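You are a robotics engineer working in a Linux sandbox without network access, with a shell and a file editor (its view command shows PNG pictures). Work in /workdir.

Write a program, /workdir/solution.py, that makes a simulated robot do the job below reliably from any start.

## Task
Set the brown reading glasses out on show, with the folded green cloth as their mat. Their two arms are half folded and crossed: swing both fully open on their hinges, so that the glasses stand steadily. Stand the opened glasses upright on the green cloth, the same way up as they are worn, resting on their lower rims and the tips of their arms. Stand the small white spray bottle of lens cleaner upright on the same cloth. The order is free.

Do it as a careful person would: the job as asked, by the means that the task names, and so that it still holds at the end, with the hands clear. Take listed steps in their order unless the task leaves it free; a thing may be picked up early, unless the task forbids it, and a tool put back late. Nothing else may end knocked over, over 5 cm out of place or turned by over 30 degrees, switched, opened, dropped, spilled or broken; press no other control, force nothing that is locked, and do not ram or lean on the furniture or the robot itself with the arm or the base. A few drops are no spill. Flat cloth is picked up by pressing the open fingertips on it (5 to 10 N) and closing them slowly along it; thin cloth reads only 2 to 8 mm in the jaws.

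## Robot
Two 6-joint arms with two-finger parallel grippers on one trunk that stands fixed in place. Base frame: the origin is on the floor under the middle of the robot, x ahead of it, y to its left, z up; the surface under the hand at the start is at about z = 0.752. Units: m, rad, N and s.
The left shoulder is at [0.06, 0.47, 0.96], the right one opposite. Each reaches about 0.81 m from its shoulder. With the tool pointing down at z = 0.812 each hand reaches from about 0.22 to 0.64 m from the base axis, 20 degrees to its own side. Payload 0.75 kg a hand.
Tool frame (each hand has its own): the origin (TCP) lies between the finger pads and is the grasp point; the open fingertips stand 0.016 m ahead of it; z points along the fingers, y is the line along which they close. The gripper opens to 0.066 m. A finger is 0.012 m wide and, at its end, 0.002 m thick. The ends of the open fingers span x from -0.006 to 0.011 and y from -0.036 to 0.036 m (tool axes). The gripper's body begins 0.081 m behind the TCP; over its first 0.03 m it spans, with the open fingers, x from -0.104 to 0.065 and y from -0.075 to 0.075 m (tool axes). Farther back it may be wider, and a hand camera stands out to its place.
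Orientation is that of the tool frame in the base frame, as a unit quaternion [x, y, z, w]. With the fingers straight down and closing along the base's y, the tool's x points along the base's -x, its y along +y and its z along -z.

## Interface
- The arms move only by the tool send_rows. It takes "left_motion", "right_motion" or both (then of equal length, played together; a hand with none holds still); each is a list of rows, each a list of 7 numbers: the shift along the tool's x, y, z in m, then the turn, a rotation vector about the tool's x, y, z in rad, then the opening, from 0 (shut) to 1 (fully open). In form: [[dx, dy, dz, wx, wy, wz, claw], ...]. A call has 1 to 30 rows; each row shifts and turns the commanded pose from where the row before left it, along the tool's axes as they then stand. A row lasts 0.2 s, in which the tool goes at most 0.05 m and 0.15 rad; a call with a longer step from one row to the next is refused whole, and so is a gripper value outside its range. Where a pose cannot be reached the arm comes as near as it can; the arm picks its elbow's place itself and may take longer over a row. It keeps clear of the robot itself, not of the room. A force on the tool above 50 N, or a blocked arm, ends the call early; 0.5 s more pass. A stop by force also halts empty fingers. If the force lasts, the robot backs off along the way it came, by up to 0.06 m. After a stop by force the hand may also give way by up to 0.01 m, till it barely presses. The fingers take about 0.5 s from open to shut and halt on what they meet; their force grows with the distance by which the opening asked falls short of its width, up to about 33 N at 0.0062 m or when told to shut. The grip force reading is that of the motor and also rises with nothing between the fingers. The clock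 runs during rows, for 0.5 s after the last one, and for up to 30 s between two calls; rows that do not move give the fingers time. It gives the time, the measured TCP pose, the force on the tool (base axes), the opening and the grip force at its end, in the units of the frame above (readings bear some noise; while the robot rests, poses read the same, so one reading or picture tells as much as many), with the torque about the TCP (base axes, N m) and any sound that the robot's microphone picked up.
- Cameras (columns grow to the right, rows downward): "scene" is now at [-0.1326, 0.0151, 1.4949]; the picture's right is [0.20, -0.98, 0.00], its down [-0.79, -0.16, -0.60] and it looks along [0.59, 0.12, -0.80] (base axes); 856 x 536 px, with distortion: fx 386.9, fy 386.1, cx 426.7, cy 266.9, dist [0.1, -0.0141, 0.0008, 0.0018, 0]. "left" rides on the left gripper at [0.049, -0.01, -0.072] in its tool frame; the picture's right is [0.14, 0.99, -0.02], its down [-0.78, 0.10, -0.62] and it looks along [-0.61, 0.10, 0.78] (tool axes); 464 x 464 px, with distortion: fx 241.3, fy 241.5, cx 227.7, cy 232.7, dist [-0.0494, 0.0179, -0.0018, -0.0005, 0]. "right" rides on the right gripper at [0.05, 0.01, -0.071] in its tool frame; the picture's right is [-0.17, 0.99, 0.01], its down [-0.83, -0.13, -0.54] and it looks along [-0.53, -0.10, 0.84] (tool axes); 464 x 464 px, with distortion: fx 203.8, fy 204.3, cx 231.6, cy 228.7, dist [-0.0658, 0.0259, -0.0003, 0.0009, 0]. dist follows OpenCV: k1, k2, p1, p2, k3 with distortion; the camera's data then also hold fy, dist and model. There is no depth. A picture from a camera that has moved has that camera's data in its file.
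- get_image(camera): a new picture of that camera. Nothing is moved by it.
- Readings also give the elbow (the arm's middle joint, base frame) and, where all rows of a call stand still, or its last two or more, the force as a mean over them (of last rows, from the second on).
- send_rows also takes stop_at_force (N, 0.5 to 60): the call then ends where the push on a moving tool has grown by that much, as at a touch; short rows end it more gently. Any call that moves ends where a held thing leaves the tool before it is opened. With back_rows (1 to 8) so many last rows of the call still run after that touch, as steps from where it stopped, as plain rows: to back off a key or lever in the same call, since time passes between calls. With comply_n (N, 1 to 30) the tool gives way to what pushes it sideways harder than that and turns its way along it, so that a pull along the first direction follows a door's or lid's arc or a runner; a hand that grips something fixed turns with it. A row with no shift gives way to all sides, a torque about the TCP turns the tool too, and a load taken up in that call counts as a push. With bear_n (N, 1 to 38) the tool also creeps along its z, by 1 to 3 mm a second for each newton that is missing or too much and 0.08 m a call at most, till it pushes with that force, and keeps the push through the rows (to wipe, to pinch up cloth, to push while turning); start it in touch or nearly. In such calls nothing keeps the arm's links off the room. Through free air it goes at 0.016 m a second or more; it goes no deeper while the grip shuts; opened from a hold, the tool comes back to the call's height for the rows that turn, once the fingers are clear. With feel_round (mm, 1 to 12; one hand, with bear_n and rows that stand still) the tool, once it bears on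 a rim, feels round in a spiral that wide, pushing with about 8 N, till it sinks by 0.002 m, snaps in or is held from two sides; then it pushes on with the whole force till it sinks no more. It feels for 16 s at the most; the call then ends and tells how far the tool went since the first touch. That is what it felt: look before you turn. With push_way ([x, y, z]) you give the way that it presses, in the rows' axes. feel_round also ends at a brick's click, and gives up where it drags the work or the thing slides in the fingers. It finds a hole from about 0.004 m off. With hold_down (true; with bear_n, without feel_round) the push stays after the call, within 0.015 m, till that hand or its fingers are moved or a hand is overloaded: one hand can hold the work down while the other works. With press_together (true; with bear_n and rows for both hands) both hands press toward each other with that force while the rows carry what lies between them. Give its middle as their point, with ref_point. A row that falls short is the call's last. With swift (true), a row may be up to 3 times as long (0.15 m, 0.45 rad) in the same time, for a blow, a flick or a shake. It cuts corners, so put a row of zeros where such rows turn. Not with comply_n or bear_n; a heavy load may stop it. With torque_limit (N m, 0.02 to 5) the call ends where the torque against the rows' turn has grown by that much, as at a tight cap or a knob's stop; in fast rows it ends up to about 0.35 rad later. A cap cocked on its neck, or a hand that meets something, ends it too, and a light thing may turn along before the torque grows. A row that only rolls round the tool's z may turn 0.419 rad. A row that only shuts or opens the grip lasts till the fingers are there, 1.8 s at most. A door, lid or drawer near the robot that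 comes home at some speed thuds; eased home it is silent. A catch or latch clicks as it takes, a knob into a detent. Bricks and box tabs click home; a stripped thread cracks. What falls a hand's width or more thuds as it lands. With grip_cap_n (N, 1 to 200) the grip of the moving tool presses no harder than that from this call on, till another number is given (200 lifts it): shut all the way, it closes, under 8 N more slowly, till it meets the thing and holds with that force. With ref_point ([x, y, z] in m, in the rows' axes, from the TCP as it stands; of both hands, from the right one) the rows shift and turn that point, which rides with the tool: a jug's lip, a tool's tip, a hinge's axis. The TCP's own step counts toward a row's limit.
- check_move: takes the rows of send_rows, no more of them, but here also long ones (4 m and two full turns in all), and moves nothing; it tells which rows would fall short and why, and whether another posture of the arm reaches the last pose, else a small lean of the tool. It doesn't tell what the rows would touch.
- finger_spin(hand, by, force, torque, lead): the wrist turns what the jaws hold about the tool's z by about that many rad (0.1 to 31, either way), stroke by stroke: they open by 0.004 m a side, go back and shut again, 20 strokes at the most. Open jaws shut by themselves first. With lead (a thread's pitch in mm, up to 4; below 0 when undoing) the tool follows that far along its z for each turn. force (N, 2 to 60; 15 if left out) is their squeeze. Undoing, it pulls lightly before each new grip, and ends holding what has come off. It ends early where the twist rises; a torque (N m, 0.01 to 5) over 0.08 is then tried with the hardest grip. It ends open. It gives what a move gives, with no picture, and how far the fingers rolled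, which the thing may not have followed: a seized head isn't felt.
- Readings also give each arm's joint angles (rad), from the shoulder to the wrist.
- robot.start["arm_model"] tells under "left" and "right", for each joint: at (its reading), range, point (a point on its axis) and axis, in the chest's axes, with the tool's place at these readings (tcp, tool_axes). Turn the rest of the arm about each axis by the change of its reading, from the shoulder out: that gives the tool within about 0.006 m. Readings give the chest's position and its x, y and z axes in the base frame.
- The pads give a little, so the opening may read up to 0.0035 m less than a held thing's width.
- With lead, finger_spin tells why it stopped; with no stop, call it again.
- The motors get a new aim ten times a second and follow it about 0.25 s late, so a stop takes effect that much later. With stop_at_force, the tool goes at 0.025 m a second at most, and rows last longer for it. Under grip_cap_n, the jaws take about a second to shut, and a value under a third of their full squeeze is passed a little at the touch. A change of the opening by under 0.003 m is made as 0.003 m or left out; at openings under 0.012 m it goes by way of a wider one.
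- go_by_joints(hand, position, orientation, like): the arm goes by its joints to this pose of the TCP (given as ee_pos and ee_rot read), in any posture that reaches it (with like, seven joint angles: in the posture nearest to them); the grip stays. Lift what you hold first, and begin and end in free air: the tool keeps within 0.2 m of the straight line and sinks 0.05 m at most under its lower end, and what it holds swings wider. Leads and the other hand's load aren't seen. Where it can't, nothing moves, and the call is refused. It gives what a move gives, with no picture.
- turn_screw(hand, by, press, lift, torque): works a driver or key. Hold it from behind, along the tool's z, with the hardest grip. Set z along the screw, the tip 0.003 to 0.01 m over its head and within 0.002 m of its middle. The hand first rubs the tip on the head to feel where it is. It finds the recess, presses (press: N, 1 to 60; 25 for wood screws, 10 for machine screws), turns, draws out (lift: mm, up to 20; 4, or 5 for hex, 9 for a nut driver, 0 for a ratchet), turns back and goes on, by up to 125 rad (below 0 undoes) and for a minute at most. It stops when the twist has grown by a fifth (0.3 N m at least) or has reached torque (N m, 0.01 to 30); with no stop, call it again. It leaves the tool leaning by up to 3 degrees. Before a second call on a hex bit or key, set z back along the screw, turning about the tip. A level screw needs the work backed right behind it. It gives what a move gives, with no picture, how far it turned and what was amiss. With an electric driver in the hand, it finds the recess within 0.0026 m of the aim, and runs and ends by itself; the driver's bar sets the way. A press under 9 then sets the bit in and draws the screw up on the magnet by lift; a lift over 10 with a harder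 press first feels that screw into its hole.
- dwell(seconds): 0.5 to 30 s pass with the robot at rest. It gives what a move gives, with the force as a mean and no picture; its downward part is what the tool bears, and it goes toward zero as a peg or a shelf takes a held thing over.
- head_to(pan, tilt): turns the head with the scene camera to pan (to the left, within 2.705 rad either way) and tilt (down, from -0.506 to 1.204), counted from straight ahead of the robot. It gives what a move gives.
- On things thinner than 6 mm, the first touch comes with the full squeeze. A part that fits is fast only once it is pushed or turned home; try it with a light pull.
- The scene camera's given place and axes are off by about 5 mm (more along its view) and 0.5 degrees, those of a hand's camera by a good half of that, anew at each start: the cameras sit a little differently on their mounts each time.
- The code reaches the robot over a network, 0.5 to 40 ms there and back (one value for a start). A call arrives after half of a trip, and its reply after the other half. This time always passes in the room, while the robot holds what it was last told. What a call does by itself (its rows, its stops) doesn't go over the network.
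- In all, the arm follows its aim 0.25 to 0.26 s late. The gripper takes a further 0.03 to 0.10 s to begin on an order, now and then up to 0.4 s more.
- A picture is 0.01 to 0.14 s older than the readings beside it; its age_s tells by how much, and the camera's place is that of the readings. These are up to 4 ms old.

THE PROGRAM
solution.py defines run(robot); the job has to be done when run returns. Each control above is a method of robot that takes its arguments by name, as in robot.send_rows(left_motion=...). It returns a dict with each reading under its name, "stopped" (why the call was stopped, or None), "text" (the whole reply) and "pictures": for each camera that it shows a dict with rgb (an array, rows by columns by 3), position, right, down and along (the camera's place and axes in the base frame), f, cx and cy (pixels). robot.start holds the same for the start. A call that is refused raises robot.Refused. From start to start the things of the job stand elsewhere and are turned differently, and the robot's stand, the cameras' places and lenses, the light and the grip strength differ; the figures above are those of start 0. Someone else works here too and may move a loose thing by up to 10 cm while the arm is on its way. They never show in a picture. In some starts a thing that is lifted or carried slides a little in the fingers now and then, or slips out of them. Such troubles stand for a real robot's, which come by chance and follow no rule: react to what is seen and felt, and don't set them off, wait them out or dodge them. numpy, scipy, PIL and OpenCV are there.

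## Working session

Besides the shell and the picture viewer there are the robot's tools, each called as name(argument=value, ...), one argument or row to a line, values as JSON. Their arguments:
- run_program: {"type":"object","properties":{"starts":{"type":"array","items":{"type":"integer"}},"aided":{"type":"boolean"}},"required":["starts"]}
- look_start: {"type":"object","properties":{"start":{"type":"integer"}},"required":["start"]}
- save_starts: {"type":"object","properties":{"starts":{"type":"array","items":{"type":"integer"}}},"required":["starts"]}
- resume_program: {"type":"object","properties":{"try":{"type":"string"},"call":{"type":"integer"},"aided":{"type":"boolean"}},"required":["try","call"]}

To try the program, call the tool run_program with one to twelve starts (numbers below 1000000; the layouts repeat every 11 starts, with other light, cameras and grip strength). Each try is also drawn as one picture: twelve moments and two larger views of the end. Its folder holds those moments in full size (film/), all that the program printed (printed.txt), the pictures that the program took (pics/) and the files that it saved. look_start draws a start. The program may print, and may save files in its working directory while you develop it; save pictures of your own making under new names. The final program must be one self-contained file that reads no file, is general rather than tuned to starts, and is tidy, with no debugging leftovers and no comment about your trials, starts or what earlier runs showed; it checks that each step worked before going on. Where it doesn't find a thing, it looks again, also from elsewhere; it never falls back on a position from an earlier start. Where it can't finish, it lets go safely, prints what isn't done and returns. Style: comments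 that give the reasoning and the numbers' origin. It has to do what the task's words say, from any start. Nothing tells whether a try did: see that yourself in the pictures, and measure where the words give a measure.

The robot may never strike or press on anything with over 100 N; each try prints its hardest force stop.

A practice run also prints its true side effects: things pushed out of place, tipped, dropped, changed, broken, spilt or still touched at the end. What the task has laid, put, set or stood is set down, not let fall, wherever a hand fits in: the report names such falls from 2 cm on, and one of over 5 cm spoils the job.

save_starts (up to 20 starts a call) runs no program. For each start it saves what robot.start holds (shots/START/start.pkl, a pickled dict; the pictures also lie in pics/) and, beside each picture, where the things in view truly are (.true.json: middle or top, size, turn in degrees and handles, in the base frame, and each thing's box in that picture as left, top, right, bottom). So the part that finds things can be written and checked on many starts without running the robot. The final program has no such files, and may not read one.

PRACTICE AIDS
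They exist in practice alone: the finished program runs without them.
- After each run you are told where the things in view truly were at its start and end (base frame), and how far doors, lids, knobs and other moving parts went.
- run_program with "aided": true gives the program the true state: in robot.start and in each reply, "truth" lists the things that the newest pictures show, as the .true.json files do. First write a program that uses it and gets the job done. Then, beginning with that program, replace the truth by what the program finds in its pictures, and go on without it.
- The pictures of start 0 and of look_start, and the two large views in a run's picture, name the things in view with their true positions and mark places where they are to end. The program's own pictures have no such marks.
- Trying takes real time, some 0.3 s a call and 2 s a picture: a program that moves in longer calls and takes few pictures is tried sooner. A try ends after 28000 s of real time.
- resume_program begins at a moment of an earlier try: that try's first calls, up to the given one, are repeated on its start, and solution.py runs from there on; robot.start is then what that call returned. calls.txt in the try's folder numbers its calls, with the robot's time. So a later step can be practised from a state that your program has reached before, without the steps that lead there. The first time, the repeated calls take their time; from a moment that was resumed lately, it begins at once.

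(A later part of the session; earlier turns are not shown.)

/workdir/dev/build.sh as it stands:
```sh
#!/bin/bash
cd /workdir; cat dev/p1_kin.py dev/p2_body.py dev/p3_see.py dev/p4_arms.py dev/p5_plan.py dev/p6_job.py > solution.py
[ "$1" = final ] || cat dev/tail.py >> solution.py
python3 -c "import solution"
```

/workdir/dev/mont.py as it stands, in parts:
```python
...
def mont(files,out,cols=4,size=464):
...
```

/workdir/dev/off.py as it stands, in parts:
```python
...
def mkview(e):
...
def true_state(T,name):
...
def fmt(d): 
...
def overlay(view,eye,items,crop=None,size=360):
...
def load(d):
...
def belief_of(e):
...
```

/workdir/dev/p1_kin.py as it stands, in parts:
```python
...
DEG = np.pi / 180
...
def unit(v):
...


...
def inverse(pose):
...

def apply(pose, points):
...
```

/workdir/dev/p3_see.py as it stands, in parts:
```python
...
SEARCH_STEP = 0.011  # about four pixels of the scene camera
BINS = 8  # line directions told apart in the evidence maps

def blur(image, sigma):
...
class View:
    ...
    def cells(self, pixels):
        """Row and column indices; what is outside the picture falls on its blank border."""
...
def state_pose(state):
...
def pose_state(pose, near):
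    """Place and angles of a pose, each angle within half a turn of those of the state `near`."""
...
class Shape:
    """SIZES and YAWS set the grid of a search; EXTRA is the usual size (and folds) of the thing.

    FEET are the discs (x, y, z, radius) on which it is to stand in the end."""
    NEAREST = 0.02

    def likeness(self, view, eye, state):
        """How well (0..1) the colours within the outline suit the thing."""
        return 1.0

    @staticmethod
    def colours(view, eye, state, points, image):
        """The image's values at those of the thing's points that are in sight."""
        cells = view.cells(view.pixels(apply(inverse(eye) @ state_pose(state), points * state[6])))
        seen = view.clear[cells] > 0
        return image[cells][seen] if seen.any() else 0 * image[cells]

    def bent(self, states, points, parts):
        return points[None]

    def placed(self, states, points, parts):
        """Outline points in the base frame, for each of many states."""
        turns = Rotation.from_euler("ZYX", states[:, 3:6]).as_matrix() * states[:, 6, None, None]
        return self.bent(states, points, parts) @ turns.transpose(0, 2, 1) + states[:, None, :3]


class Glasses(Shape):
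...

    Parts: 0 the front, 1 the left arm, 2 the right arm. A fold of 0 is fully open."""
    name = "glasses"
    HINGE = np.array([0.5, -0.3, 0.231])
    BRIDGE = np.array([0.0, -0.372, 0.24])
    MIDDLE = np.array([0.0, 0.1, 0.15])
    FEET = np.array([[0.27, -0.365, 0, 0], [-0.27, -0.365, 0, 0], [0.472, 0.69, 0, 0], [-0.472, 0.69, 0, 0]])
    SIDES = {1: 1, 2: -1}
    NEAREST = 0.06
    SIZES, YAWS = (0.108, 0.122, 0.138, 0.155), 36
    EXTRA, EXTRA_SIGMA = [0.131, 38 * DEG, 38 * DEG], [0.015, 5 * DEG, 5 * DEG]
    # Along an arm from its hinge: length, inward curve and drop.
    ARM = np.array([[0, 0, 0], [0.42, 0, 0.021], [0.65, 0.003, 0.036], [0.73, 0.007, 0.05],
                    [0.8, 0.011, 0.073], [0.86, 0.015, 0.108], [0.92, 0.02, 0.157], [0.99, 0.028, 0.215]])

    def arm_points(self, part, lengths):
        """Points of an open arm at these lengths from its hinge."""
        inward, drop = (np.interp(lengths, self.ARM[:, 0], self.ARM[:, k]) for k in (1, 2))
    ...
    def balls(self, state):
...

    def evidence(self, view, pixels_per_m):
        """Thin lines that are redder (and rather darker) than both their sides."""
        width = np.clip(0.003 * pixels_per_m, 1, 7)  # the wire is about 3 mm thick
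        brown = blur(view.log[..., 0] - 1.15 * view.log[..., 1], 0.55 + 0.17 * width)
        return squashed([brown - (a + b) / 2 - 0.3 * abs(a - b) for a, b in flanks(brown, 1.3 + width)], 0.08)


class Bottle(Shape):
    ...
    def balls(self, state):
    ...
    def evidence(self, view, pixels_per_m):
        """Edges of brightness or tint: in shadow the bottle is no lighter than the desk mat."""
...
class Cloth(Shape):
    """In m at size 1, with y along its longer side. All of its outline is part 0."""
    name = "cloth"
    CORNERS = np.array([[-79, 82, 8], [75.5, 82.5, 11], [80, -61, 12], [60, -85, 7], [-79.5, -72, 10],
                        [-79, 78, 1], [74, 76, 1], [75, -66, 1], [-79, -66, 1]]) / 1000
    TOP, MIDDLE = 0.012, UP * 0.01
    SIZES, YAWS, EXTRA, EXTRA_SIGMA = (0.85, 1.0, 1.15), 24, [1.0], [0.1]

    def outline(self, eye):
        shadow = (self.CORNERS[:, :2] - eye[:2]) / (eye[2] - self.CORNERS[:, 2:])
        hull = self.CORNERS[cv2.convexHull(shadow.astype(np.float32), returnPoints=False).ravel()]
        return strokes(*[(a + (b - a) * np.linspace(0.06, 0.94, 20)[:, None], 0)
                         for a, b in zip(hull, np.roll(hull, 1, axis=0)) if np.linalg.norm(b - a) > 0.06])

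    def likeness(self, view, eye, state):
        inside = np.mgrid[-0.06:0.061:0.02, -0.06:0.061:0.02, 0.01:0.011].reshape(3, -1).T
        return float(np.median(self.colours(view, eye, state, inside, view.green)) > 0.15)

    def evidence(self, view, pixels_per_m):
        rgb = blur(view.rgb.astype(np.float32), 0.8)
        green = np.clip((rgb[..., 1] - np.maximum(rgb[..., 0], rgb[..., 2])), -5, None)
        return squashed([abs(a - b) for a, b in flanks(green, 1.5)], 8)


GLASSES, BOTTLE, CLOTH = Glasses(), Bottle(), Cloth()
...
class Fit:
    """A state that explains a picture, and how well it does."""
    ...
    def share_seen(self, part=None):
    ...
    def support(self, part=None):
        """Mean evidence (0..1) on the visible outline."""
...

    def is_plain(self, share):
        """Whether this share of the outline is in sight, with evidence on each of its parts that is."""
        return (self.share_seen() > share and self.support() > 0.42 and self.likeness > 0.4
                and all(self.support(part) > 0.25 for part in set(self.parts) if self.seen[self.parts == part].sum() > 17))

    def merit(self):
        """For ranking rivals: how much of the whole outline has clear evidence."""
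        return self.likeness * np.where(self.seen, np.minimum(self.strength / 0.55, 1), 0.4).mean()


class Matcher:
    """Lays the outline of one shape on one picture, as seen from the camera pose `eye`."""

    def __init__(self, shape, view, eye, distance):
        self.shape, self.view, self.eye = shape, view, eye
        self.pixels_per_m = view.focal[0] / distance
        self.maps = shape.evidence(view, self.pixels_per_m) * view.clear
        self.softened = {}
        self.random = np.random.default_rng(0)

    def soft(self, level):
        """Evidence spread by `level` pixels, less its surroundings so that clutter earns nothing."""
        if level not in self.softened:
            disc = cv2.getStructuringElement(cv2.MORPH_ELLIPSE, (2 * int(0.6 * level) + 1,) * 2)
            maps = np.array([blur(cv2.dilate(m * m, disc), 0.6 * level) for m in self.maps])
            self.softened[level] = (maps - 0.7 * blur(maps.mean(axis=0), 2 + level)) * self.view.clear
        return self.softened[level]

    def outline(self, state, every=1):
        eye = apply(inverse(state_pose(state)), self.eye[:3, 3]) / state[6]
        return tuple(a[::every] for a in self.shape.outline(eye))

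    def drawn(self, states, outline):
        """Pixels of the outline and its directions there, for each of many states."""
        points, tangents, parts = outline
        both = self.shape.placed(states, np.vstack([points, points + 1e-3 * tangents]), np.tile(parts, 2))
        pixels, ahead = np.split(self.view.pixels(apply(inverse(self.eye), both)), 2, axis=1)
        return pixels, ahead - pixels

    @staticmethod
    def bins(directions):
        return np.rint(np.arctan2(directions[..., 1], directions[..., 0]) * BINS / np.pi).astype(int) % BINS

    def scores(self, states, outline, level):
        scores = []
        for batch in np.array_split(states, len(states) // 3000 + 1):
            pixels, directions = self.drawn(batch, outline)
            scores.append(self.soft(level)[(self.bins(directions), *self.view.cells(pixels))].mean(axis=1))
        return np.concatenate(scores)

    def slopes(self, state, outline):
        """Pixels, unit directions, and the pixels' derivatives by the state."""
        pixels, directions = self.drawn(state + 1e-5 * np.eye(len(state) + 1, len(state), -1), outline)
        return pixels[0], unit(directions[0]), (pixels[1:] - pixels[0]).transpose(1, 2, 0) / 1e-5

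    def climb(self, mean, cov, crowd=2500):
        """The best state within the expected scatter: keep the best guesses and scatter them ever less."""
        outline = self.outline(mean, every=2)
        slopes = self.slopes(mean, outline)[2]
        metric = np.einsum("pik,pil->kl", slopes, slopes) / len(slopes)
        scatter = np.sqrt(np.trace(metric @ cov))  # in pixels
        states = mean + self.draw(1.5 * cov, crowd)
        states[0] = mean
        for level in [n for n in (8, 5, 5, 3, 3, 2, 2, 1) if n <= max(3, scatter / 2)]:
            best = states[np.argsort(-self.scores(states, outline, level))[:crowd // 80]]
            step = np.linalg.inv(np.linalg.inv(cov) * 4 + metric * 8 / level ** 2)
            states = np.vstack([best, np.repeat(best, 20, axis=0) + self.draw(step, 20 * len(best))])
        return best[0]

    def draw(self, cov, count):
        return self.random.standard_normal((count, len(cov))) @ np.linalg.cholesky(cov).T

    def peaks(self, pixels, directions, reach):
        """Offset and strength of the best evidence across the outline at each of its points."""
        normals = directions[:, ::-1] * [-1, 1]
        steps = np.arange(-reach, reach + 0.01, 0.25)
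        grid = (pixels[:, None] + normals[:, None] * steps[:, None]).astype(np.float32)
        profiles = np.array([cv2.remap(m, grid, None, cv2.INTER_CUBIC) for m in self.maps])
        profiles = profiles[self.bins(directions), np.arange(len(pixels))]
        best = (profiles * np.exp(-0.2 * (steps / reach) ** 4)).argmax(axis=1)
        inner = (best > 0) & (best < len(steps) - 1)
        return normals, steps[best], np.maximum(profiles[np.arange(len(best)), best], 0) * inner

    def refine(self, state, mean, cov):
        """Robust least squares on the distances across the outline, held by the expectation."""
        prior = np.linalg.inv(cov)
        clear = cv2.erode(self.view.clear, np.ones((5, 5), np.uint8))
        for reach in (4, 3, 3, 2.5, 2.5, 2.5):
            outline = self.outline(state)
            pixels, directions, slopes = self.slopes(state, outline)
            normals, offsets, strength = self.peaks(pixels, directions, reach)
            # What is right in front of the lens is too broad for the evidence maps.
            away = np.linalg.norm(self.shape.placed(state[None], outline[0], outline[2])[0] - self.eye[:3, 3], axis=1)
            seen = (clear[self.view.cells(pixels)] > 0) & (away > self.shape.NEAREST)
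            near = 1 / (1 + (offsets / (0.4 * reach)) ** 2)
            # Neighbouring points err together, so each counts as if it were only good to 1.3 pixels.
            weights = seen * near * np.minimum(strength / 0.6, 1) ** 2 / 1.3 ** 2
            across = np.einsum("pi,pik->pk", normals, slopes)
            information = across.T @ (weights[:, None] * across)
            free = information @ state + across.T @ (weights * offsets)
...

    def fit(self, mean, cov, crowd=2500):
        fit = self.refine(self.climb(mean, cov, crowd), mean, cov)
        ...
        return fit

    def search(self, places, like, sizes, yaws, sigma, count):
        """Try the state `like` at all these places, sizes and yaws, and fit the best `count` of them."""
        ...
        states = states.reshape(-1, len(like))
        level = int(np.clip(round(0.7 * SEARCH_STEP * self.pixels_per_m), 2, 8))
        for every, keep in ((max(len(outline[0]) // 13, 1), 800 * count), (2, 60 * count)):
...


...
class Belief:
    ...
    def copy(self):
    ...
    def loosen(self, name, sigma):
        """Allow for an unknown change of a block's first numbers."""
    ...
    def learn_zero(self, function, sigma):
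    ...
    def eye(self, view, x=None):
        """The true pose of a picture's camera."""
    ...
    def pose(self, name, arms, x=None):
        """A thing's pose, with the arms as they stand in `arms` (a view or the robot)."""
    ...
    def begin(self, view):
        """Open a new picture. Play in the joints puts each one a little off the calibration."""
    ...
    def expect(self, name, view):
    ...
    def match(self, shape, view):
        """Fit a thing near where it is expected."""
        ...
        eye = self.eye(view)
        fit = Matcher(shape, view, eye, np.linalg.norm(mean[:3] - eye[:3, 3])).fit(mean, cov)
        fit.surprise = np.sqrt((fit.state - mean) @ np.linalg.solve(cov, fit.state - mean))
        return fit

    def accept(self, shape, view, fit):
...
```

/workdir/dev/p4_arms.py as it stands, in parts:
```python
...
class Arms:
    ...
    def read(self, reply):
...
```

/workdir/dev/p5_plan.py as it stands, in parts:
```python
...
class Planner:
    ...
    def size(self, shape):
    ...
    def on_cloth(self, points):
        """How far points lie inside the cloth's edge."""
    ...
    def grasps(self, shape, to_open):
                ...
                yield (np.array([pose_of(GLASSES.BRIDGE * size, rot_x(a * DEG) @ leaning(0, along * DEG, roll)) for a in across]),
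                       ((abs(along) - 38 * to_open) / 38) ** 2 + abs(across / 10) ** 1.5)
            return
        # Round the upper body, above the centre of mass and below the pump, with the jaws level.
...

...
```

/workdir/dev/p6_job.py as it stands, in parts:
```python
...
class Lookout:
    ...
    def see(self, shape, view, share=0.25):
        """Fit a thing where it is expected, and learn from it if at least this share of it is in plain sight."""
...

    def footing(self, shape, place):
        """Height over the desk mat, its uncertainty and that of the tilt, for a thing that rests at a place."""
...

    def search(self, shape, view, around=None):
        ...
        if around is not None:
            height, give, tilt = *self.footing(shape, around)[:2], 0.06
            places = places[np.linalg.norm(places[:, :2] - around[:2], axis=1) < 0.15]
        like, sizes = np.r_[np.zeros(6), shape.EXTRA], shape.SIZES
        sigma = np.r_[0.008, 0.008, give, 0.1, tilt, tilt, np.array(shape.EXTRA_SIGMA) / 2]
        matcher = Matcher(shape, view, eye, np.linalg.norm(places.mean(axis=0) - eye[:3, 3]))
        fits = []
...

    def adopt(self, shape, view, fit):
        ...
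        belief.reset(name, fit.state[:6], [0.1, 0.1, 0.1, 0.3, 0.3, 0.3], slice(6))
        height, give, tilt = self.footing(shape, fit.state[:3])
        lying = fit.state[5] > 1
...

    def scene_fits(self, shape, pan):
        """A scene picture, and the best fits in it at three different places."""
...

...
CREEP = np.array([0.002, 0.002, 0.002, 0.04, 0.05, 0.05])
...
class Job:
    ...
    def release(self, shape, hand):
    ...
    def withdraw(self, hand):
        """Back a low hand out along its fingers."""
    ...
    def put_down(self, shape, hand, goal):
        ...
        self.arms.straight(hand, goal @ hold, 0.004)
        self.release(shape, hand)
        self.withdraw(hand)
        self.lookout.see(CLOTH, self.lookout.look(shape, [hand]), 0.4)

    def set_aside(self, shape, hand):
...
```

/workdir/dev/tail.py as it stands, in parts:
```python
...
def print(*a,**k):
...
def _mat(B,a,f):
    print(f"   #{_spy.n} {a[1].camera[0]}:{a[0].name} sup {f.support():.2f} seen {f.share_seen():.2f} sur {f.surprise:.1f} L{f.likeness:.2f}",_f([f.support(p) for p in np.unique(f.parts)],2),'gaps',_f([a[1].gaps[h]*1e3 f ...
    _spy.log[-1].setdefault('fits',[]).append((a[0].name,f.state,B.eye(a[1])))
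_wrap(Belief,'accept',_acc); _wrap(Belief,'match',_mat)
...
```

View /workdir/v/a.png

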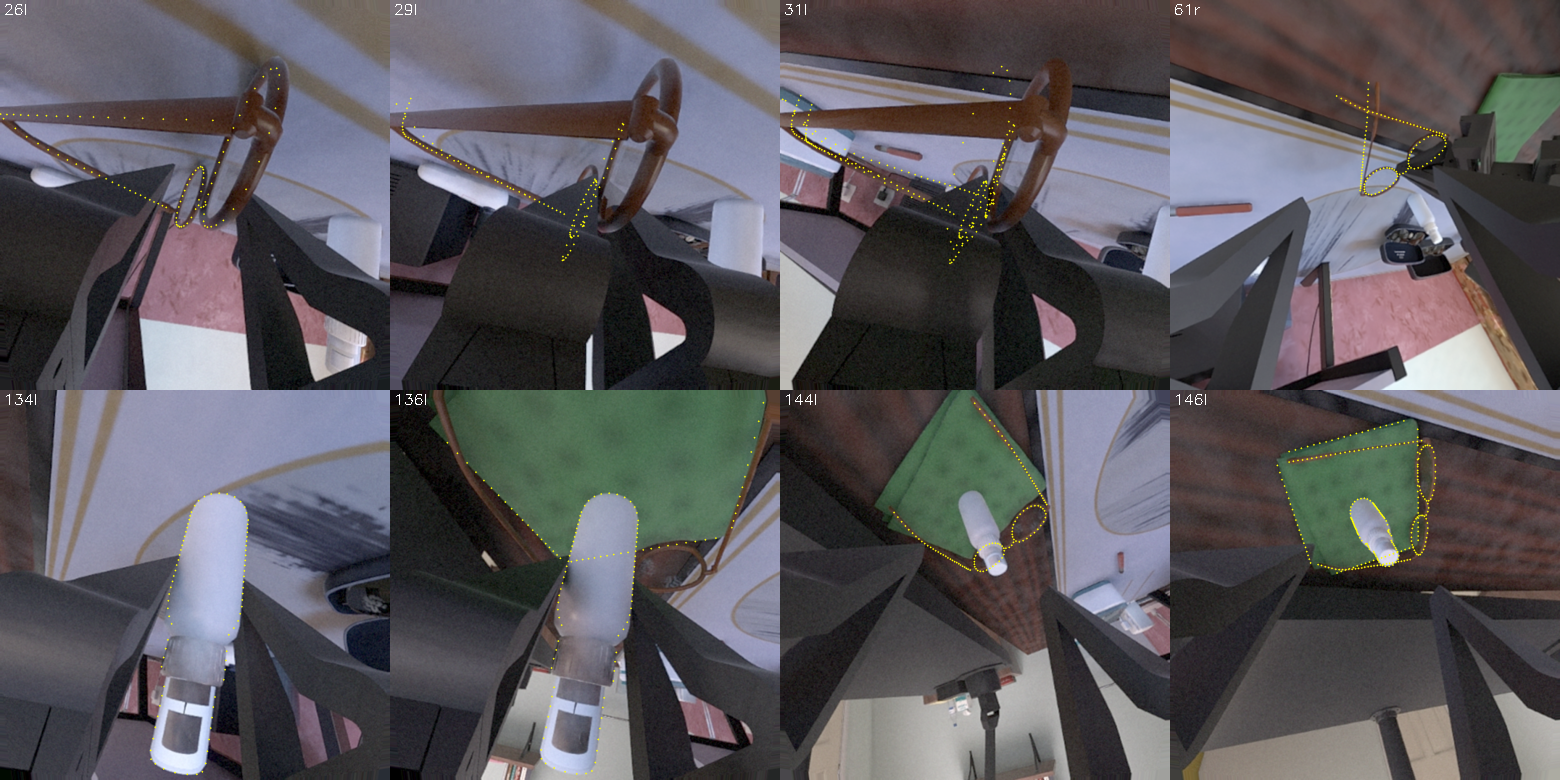

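```bash
cd /workdir && cat > dev/ed.py <<'EOF'
def sub(f,a,b):
    s=open(f).read(); assert s.count(a)==1,(f,a,s.count(a)); open(f,'w').write(s.replace(a,b))
def between(f,a,b,new):
    s=open(f).read(); i=s.index(a); j=s.index(b,i); open(f,'w').write(s[:i]+new+s[j:])
KIN,BODY,SEE,ARMS,PLAN,JOB,TAIL=['dev/'+n+'.py' for n in 'p1_kin p2_body p3_see p4_arms p5_plan p6_job tail'.split()]
EOF
python3 - <<'EOF'
exec(open('dev/ed.py').read())
between(SEE,"class Matcher:","    def fit(self, mean",'''class Matcher:
    """Lays the outline of one shape on one picture, as seen from the camera pose `eye`."""

    def __init__(self, shape, view, eye, points):
        """`points` are about where the outline will lie; they tell which breadths of wire to expect."""
        self.shape, self.view, self.eye = shape, view, eye
        points = apply(inverse(eye), points)
        octaves = self.octaves(points[view.clear[view.cells(view.pixels(points))] > 0])
        self.finest, self.broadest = np.percentile(octaves, [10, 95]).round().astype(int) if len(octaves) else (0, 0)
        self.maps = np.array([shape.evidence(view, FINEST_WIRE * 2 ** octave) * view.clear
                              for octave in range(self.finest, self.broadest + 1)])
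        self.softened = {}
        self.random = np.random.default_rng(0)

    def octaves(self, points):
        """How often the finest breadth has to be doubled to match a wire at these points in the camera's axes."""
        breadth = self.shape.WIRE * self.view.focal[0] / np.maximum(points[..., 2], 0.02)
        return np.log2(np.maximum(breadth / FINEST_WIRE, 1))

    def soft(self, level):
        """Evidence spread by `level` pixels, less its surroundings so that clutter earns nothing."""
        if level not in self.softened:
            disc = cv2.getStructuringElement(cv2.MORPH_ELLIPSE, (2 * int(0.6 * level) + 1,) * 2)
            spread = [np.array([blur(cv2.dilate(m * m, disc), 0.6 * level) for m in maps]) for maps in self.maps]
            self.softened[level] = np.array([maps - 0.7 * blur(maps.mean(axis=0), 2 + level)
                                             for maps in spread]) * self.view.clear
        return self.softened[level]

    def outline(self, state, every=1):
        return tuple(a[::every] for a in self.shape.outline_from(self.eye, state))

    def drawn(self, states, outline):
        """For each of many states: the outline's pixels, its directions, and which evidence maps apply there."""
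        points, tangents, parts = outline
        both = self.shape.placed(states, np.vstack([points, points + 1e-3 * tangents]), np.tile(parts, 2))
        points, ahead = np.split(apply(inverse(self.eye), both), 2, axis=1)
        pixels = self.view.pixels(points)
        directions = self.view.pixels(ahead) - pixels
        bins = np.rint(np.arctan2(directions[..., 1], directions[..., 0]) * BINS / np.pi).astype(int) % BINS
        octaves = np.clip(np.rint(self.octaves(points)), self.finest, self.broadest).astype(int)
        return pixels, directions, octaves - self.finest, bins

    def scores(self, states, outline, level):
        scores = []
        for batch in np.array_split(states, len(states) // 3000 + 1):
            pixels, _, octaves, bins = self.drawn(batch, outline)
            scores.append(self.soft(level)[(octaves, bins, *self.view.cells(pixels))].mean(axis=1))
        return np.concatenate(scores)

    def slopes(self, state, outline):
        """The outline's derivatives by the state, in grains: pixels, or more where a wire looks broad."""
        pixels, _, octaves, _ = self.drawn(state + 1e-5 * np.eye(len(state) + 1, len(state), -1), outline)
        grains = np.maximum(1, FINEST_WIRE * 2 ** (self.finest + octaves[0]) / 4.5)
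        return (pixels[1:] - pixels[0]).transpose(1, 2, 0) / 1e-5 / grains[:, None, None], grains

    def climb(self, mean, cov, crowd):
        """The best state within the expected scatter: keep the best guesses and scatter them ever less."""
        outline = self.outline(mean, every=2)
        in_sight = self.view.clear[self.view.cells(self.drawn(mean[None], outline)[0][0])] > 0
        slopes = self.slopes(mean, outline)[0][in_sight]
        metric = np.einsum("pik,pil->kl", slopes, slopes) / (len(slopes) + 1)
        scatter = np.sqrt(np.trace(metric @ cov))  # in pixels
        states = mean + self.draw(1.5 * cov, crowd)
        states[0] = mean
        for level in [n for n in (8, 5, 5, 3, 3, 2, 2, 1) if n <= max(3, scatter / 2)]:
            best = states[np.argsort(-self.scores(states, outline, level))[:crowd // 80]]
            step = np.linalg.inv(np.linalg.inv(cov) * 4 + metric * 8 / level ** 2)
            states = np.vstack([best, np.repeat(best, 20, axis=0) + self.draw(step, 20 * len(best))])
        return best[0]

    def draw(self, cov, count):
        return self.random.standard_normal((count, len(cov))) @ np.linalg.cholesky(cov).T

    def peaks(self, state, outline, grains, reach):
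        """At each point of the outline: its pixel and normal, and the offset and strength of the best evidence."""
        pixels, directions, octaves, bins = (a[0] for a in self.drawn(state[None], outline))
        normals = unit(directions)[:, ::-1] * [-1, 1]
        steps = np.arange(-reach, reach + 0.01, 0.25)
        grid = (pixels[:, None] + (normals * grains[:, None])[:, None] * steps[:, None]).astype(np.float32)
        profiles = np.array([[cv2.remap(m, grid, None, cv2.INTER_CUBIC) for m in maps] for maps in self.maps])
        profiles = profiles[octaves, bins, np.arange(len(pixels))]
        best = (profiles * np.exp(-0.2 * (steps / reach) ** 4)).argmax(axis=1)
        inner = (best > 0) & (best < len(steps) - 1)
        return pixels, normals, steps[best], np.maximum(profiles[np.arange(len(best)), best], 0) * inner

    def refine(self, state, mean, cov):
        """Robust least squares on the distances across the outline, held by the expectation."""
        prior = np.linalg.inv(cov)
        clear = cv2.erode(self.view.clear, np.ones((5, 5), np.uint8))
        for reach in (4, 3, 3, 2.5, 2.5, 2.5):
            outline = self.outline(state)
            slopes, grains = self.slopes(state, outline)
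            pixels, normals, offsets, strength = self.peaks(state, outline, grains, reach)
            seen = clear[self.view.cells(pixels)] > 0
            near = 1 / (1 + (offsets / (0.4 * reach)) ** 2)
            # Neighbouring points err together, so each counts as if it were only good to 1.3 pixels.
            weights = seen * near * np.minimum(strength / 0.6, 1) ** 2 / 1.3 ** 2
            across = np.einsum("pi,pik->pk", normals, slopes)
            information = across.T @ (weights[:, None] * across)
            free = information @ state + across.T @ (weights * offsets)
            state = np.linalg.solve(information + prior, free + prior @ mean)
        return Fit(state, free, information, outline[2], seen, strength * np.exp(-(offsets / 1.5) ** 4))

''')
sub(SEE,"BINS = 8","FINEST_WIRE = 1.4  # pixels\nBINS = 8")
sub(SEE,"    NEAREST = 0.02\n","    WIRE = 0.0  # the breadth of the outline itself\n")
sub(SEE,"    NEAREST = 0.06\n","    WIRE = 0.003\n")
sub(SEE,"""    def bent(self, states, points, parts):
        return points[None]
""","""    def outline_from(self, eye, state):
        return self.outline(apply(inverse(state_pose(state)), eye[:3, 3]) / state[6])

    def bent(self, states, points, parts):
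        return points[None]
""")
s=open(SEE).read().replace("def evidence(self, view, pixels_per_m):","def evidence(self, view, width):").replace("        width = np.clip(0.003 * pixels_per_m, 1, 7)  # the wire is about 3 mm thick\n",""); open(SEE,'w').write(s)
sub(SEE,"        level = int(np.clip(round(0.7 * SEARCH_STEP * self.pixels_per_m), 2, 8))","        pixels_per_m = self.view.focal[0] / np.linalg.norm(places.mean(axis=0) - self.eye[:3, 3])\n        level = int(np.clip(round(0.7 * SEARCH_STEP * pixels_per_m), 2, 8))")
sub(SEE,"        fit = Matcher(shape, view, eye, np.linalg.norm(mean[:3] - eye[:3, 3])).fit(mean, cov)\n        fit.surprise = np.sqrt((fit.state - mean) @ np.linalg.solve(cov, fit.state - mean))\n        return fit","        points, _, parts = shape.outline_from(eye, mean)\n        return Matcher(shape, view, eye, shape.placed(mean[None], points, parts)[0]).fit(mean, cov)")
sub(JOB,"Matcher(shape, view, eye, np.linalg.norm(places.mean(axis=0) - eye[:3, 3]))","Matcher(shape, view, eye, places)")
sub(SEE,"TOP, MIDDLE = 0.012,","TOP, MIDDLE = 0.0135,")
sub(PLAN,"((abs(along) - 38 * to_open) / 38) ** 2 + abs(across / 10) ** 1.5)","((abs(along) - 38 * to_open) / 38) ** 2 + abs(across / 10) ** 1.5\n                       + max(along * np.cos(roll) / 55, 0) ** 2)  # from the underside the camera sees little")
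# log expected state too
sub(TAIL,"_spy.log[-1].setdefault('fits',[]).append((a[0].name,f.state,B.eye(a[1])))","_spy.log[-1].setdefault('fits',[]).append((a[0].name,f.state,B.eye(a[1]))); _spy.log[-1].setdefault('before',[]).append((B.x.copy(),B.cov.astype('float64'),dict(B.at),dict(B.holder)))")
EOF
cat > dev/t7.py <<'EOF'
exec(open('dev/off.py').read())
log={e['n']:e for e in load('runs/008_start9')}; ims=[]
for n in (26,29,55,82):
    e=log[n]; B=belief_of(e); v=mkview(e); B.begin(v)
    if n>26: B.loosen('glasses',CREEP)
    t=time.time(); f=B.match(GLASSES,v); eye=B.eye(v); t=time.time()-t; B.accept(GLASSES,v,f)
    st=np.r_[pose_state(B.pose('glasses',v),np.zeros(6)),B['glasses'][6:]]
    print(n,round(t,2),f'{f.support():.2f} {f.share_seen():.2f} {f.surprise:.1f}',[round(float(f.support(p)),2) for p in range(3)],fmt(st-true_state(e['truth'],'glasses')))
    ims.append(overlay(v,eye,[(GLASSES,f.state,(255,255,0))]))
mont(ims,'v/a.png',4,360)
EOF
python3 dev/t7.py
```

```text
26 0.26 0.53 0.69 1.0 [0.45, 0.59, 0.67] [-3.6  1.4  3.4 -0.2 -0.2 -0.2 -1.   0.3  0.2]
29 0.24 0.60 0.42 0.3 [0.38, 0.61, 0.73] [-3.5  1.   3.5  0.1 -0.5  0.2 -1.1  0.4  0.2]
55 0.21 0.67 0.38 0.5 [0.4, 0.74, 0.72] [-4.3  3.   1.1  0.3 -0.5 -0.5 -0.5  0.3 -0.8]
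82 0.16 0.59 0.45 1.4 [0.54, 0.61, 0.47] [-0.7  1.8 -1.8 -0.6  0.8  0.6 -0.3  0.6 -0.6]
```

View /workdir/v/a.png

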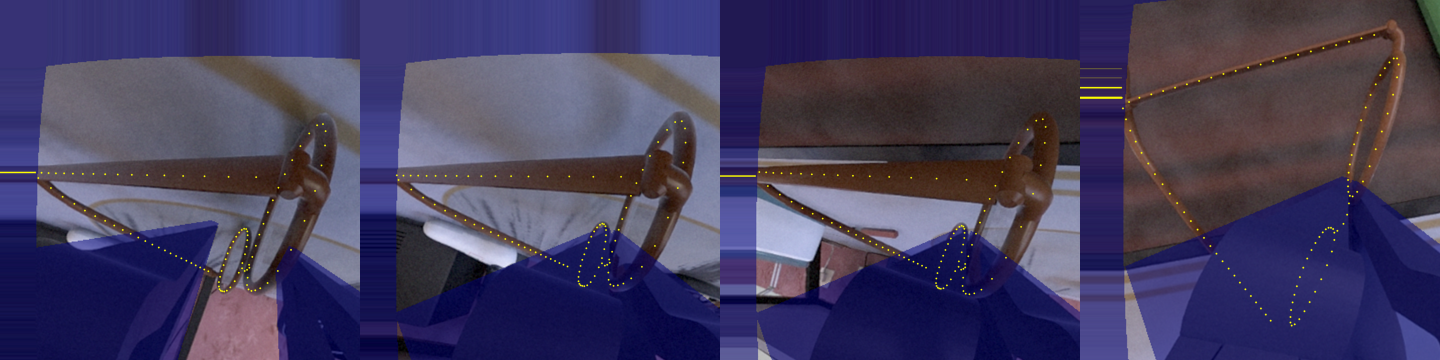

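```bash
cd /workdir && python3 - <<'EOF'
exec(open('dev/ed.py').read())
between(SEE,"    def is_plain(","    def merit(",'''    def is_plain(self, share):
        """Whether this share of the outline is in sight and has evidence, on neither side lacking it."""
        return (self.share_seen() > share and self.support() > 0.38 and self.likeness > 0.4
                and all(self.support(part) > 0.25 for part in (1, 2) if self.seen[self.parts == part].sum() > 15))

''')
between(JOB,"        height, give, tilt = self.footing(shape, fit.state[:3])","    def scene_fits",'''        self.rest(shape)
        belief.accept(shape, view, fit)

''')
between(JOB,"    def footing(","    def search(",'''    def footing(self, shape, inside):
        """Height over the desk mat, its uncertainty and that of the tilt, for a thing whose points lie so far inside the cloth."""
        if shape is CLOTH or np.max(inside) < -0.01:
            return (-0.0017 if shape is CLOTH else -0.0005), 0.001, 0.5 * DEG  # the bare wood is 2 mm under the mat
        top = self.belief["cloth"][2] + CLOTH.TOP * self.planner.size(CLOTH) - self.planner.desk
        return (top, 0.0015, 1.5 * DEG) if np.min(inside) > 0 else (top / 2, top / 2, 4 * DEG)

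    def rest(self, shape):
        """Tell the filter that a thing rests on the desk or the cloth."""
        state, at = self.belief[shape.name], self.belief.at
        inside = 0 if shape is CLOTH else self.planner.on_cloth(apply(state_pose(state), shape.balls(state)[:, :3]))
        height, give, tilt = self.footing(shape, inside)
        lying = state[5] > 1
        resting = [height + lying * BOTTLE.RADIUS * state[6], 0, lying * np.pi / 2]
        self.belief.learn_zero(lambda x: x[at[shape.name][[2, 4, 5]]] - resting - [x[at["desk"][0]], 0, 0], [give, tilt, tilt])

''')
sub(JOB,"""            height, give, tilt = *self.footing(shape, around)[:2], 0.06
            places = places[np.linalg.norm(places[:, :2] - around[:2], axis=1) < 0.15]
""","""            places = places[np.linalg.norm(places[:, :2] - around[:2], axis=1) < 0.15]
            height, give, _ = self.footing(shape, 0 if shape is CLOTH else self.planner.on_cloth(places))
            tilt = 0.06  # a hand's camera may still be that far off
""")
sub(JOB,"""        self.release(shape, hand)
        self.withdraw(hand)
        self.lookout.see(CLOTH""","""        self.release(shape, hand)
        self.lookout.rest(shape)
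        self.withdraw(hand)
        self.lookout.see(CLOTH""")
EOF
dev/build.sh
```

```text
(no output)
```

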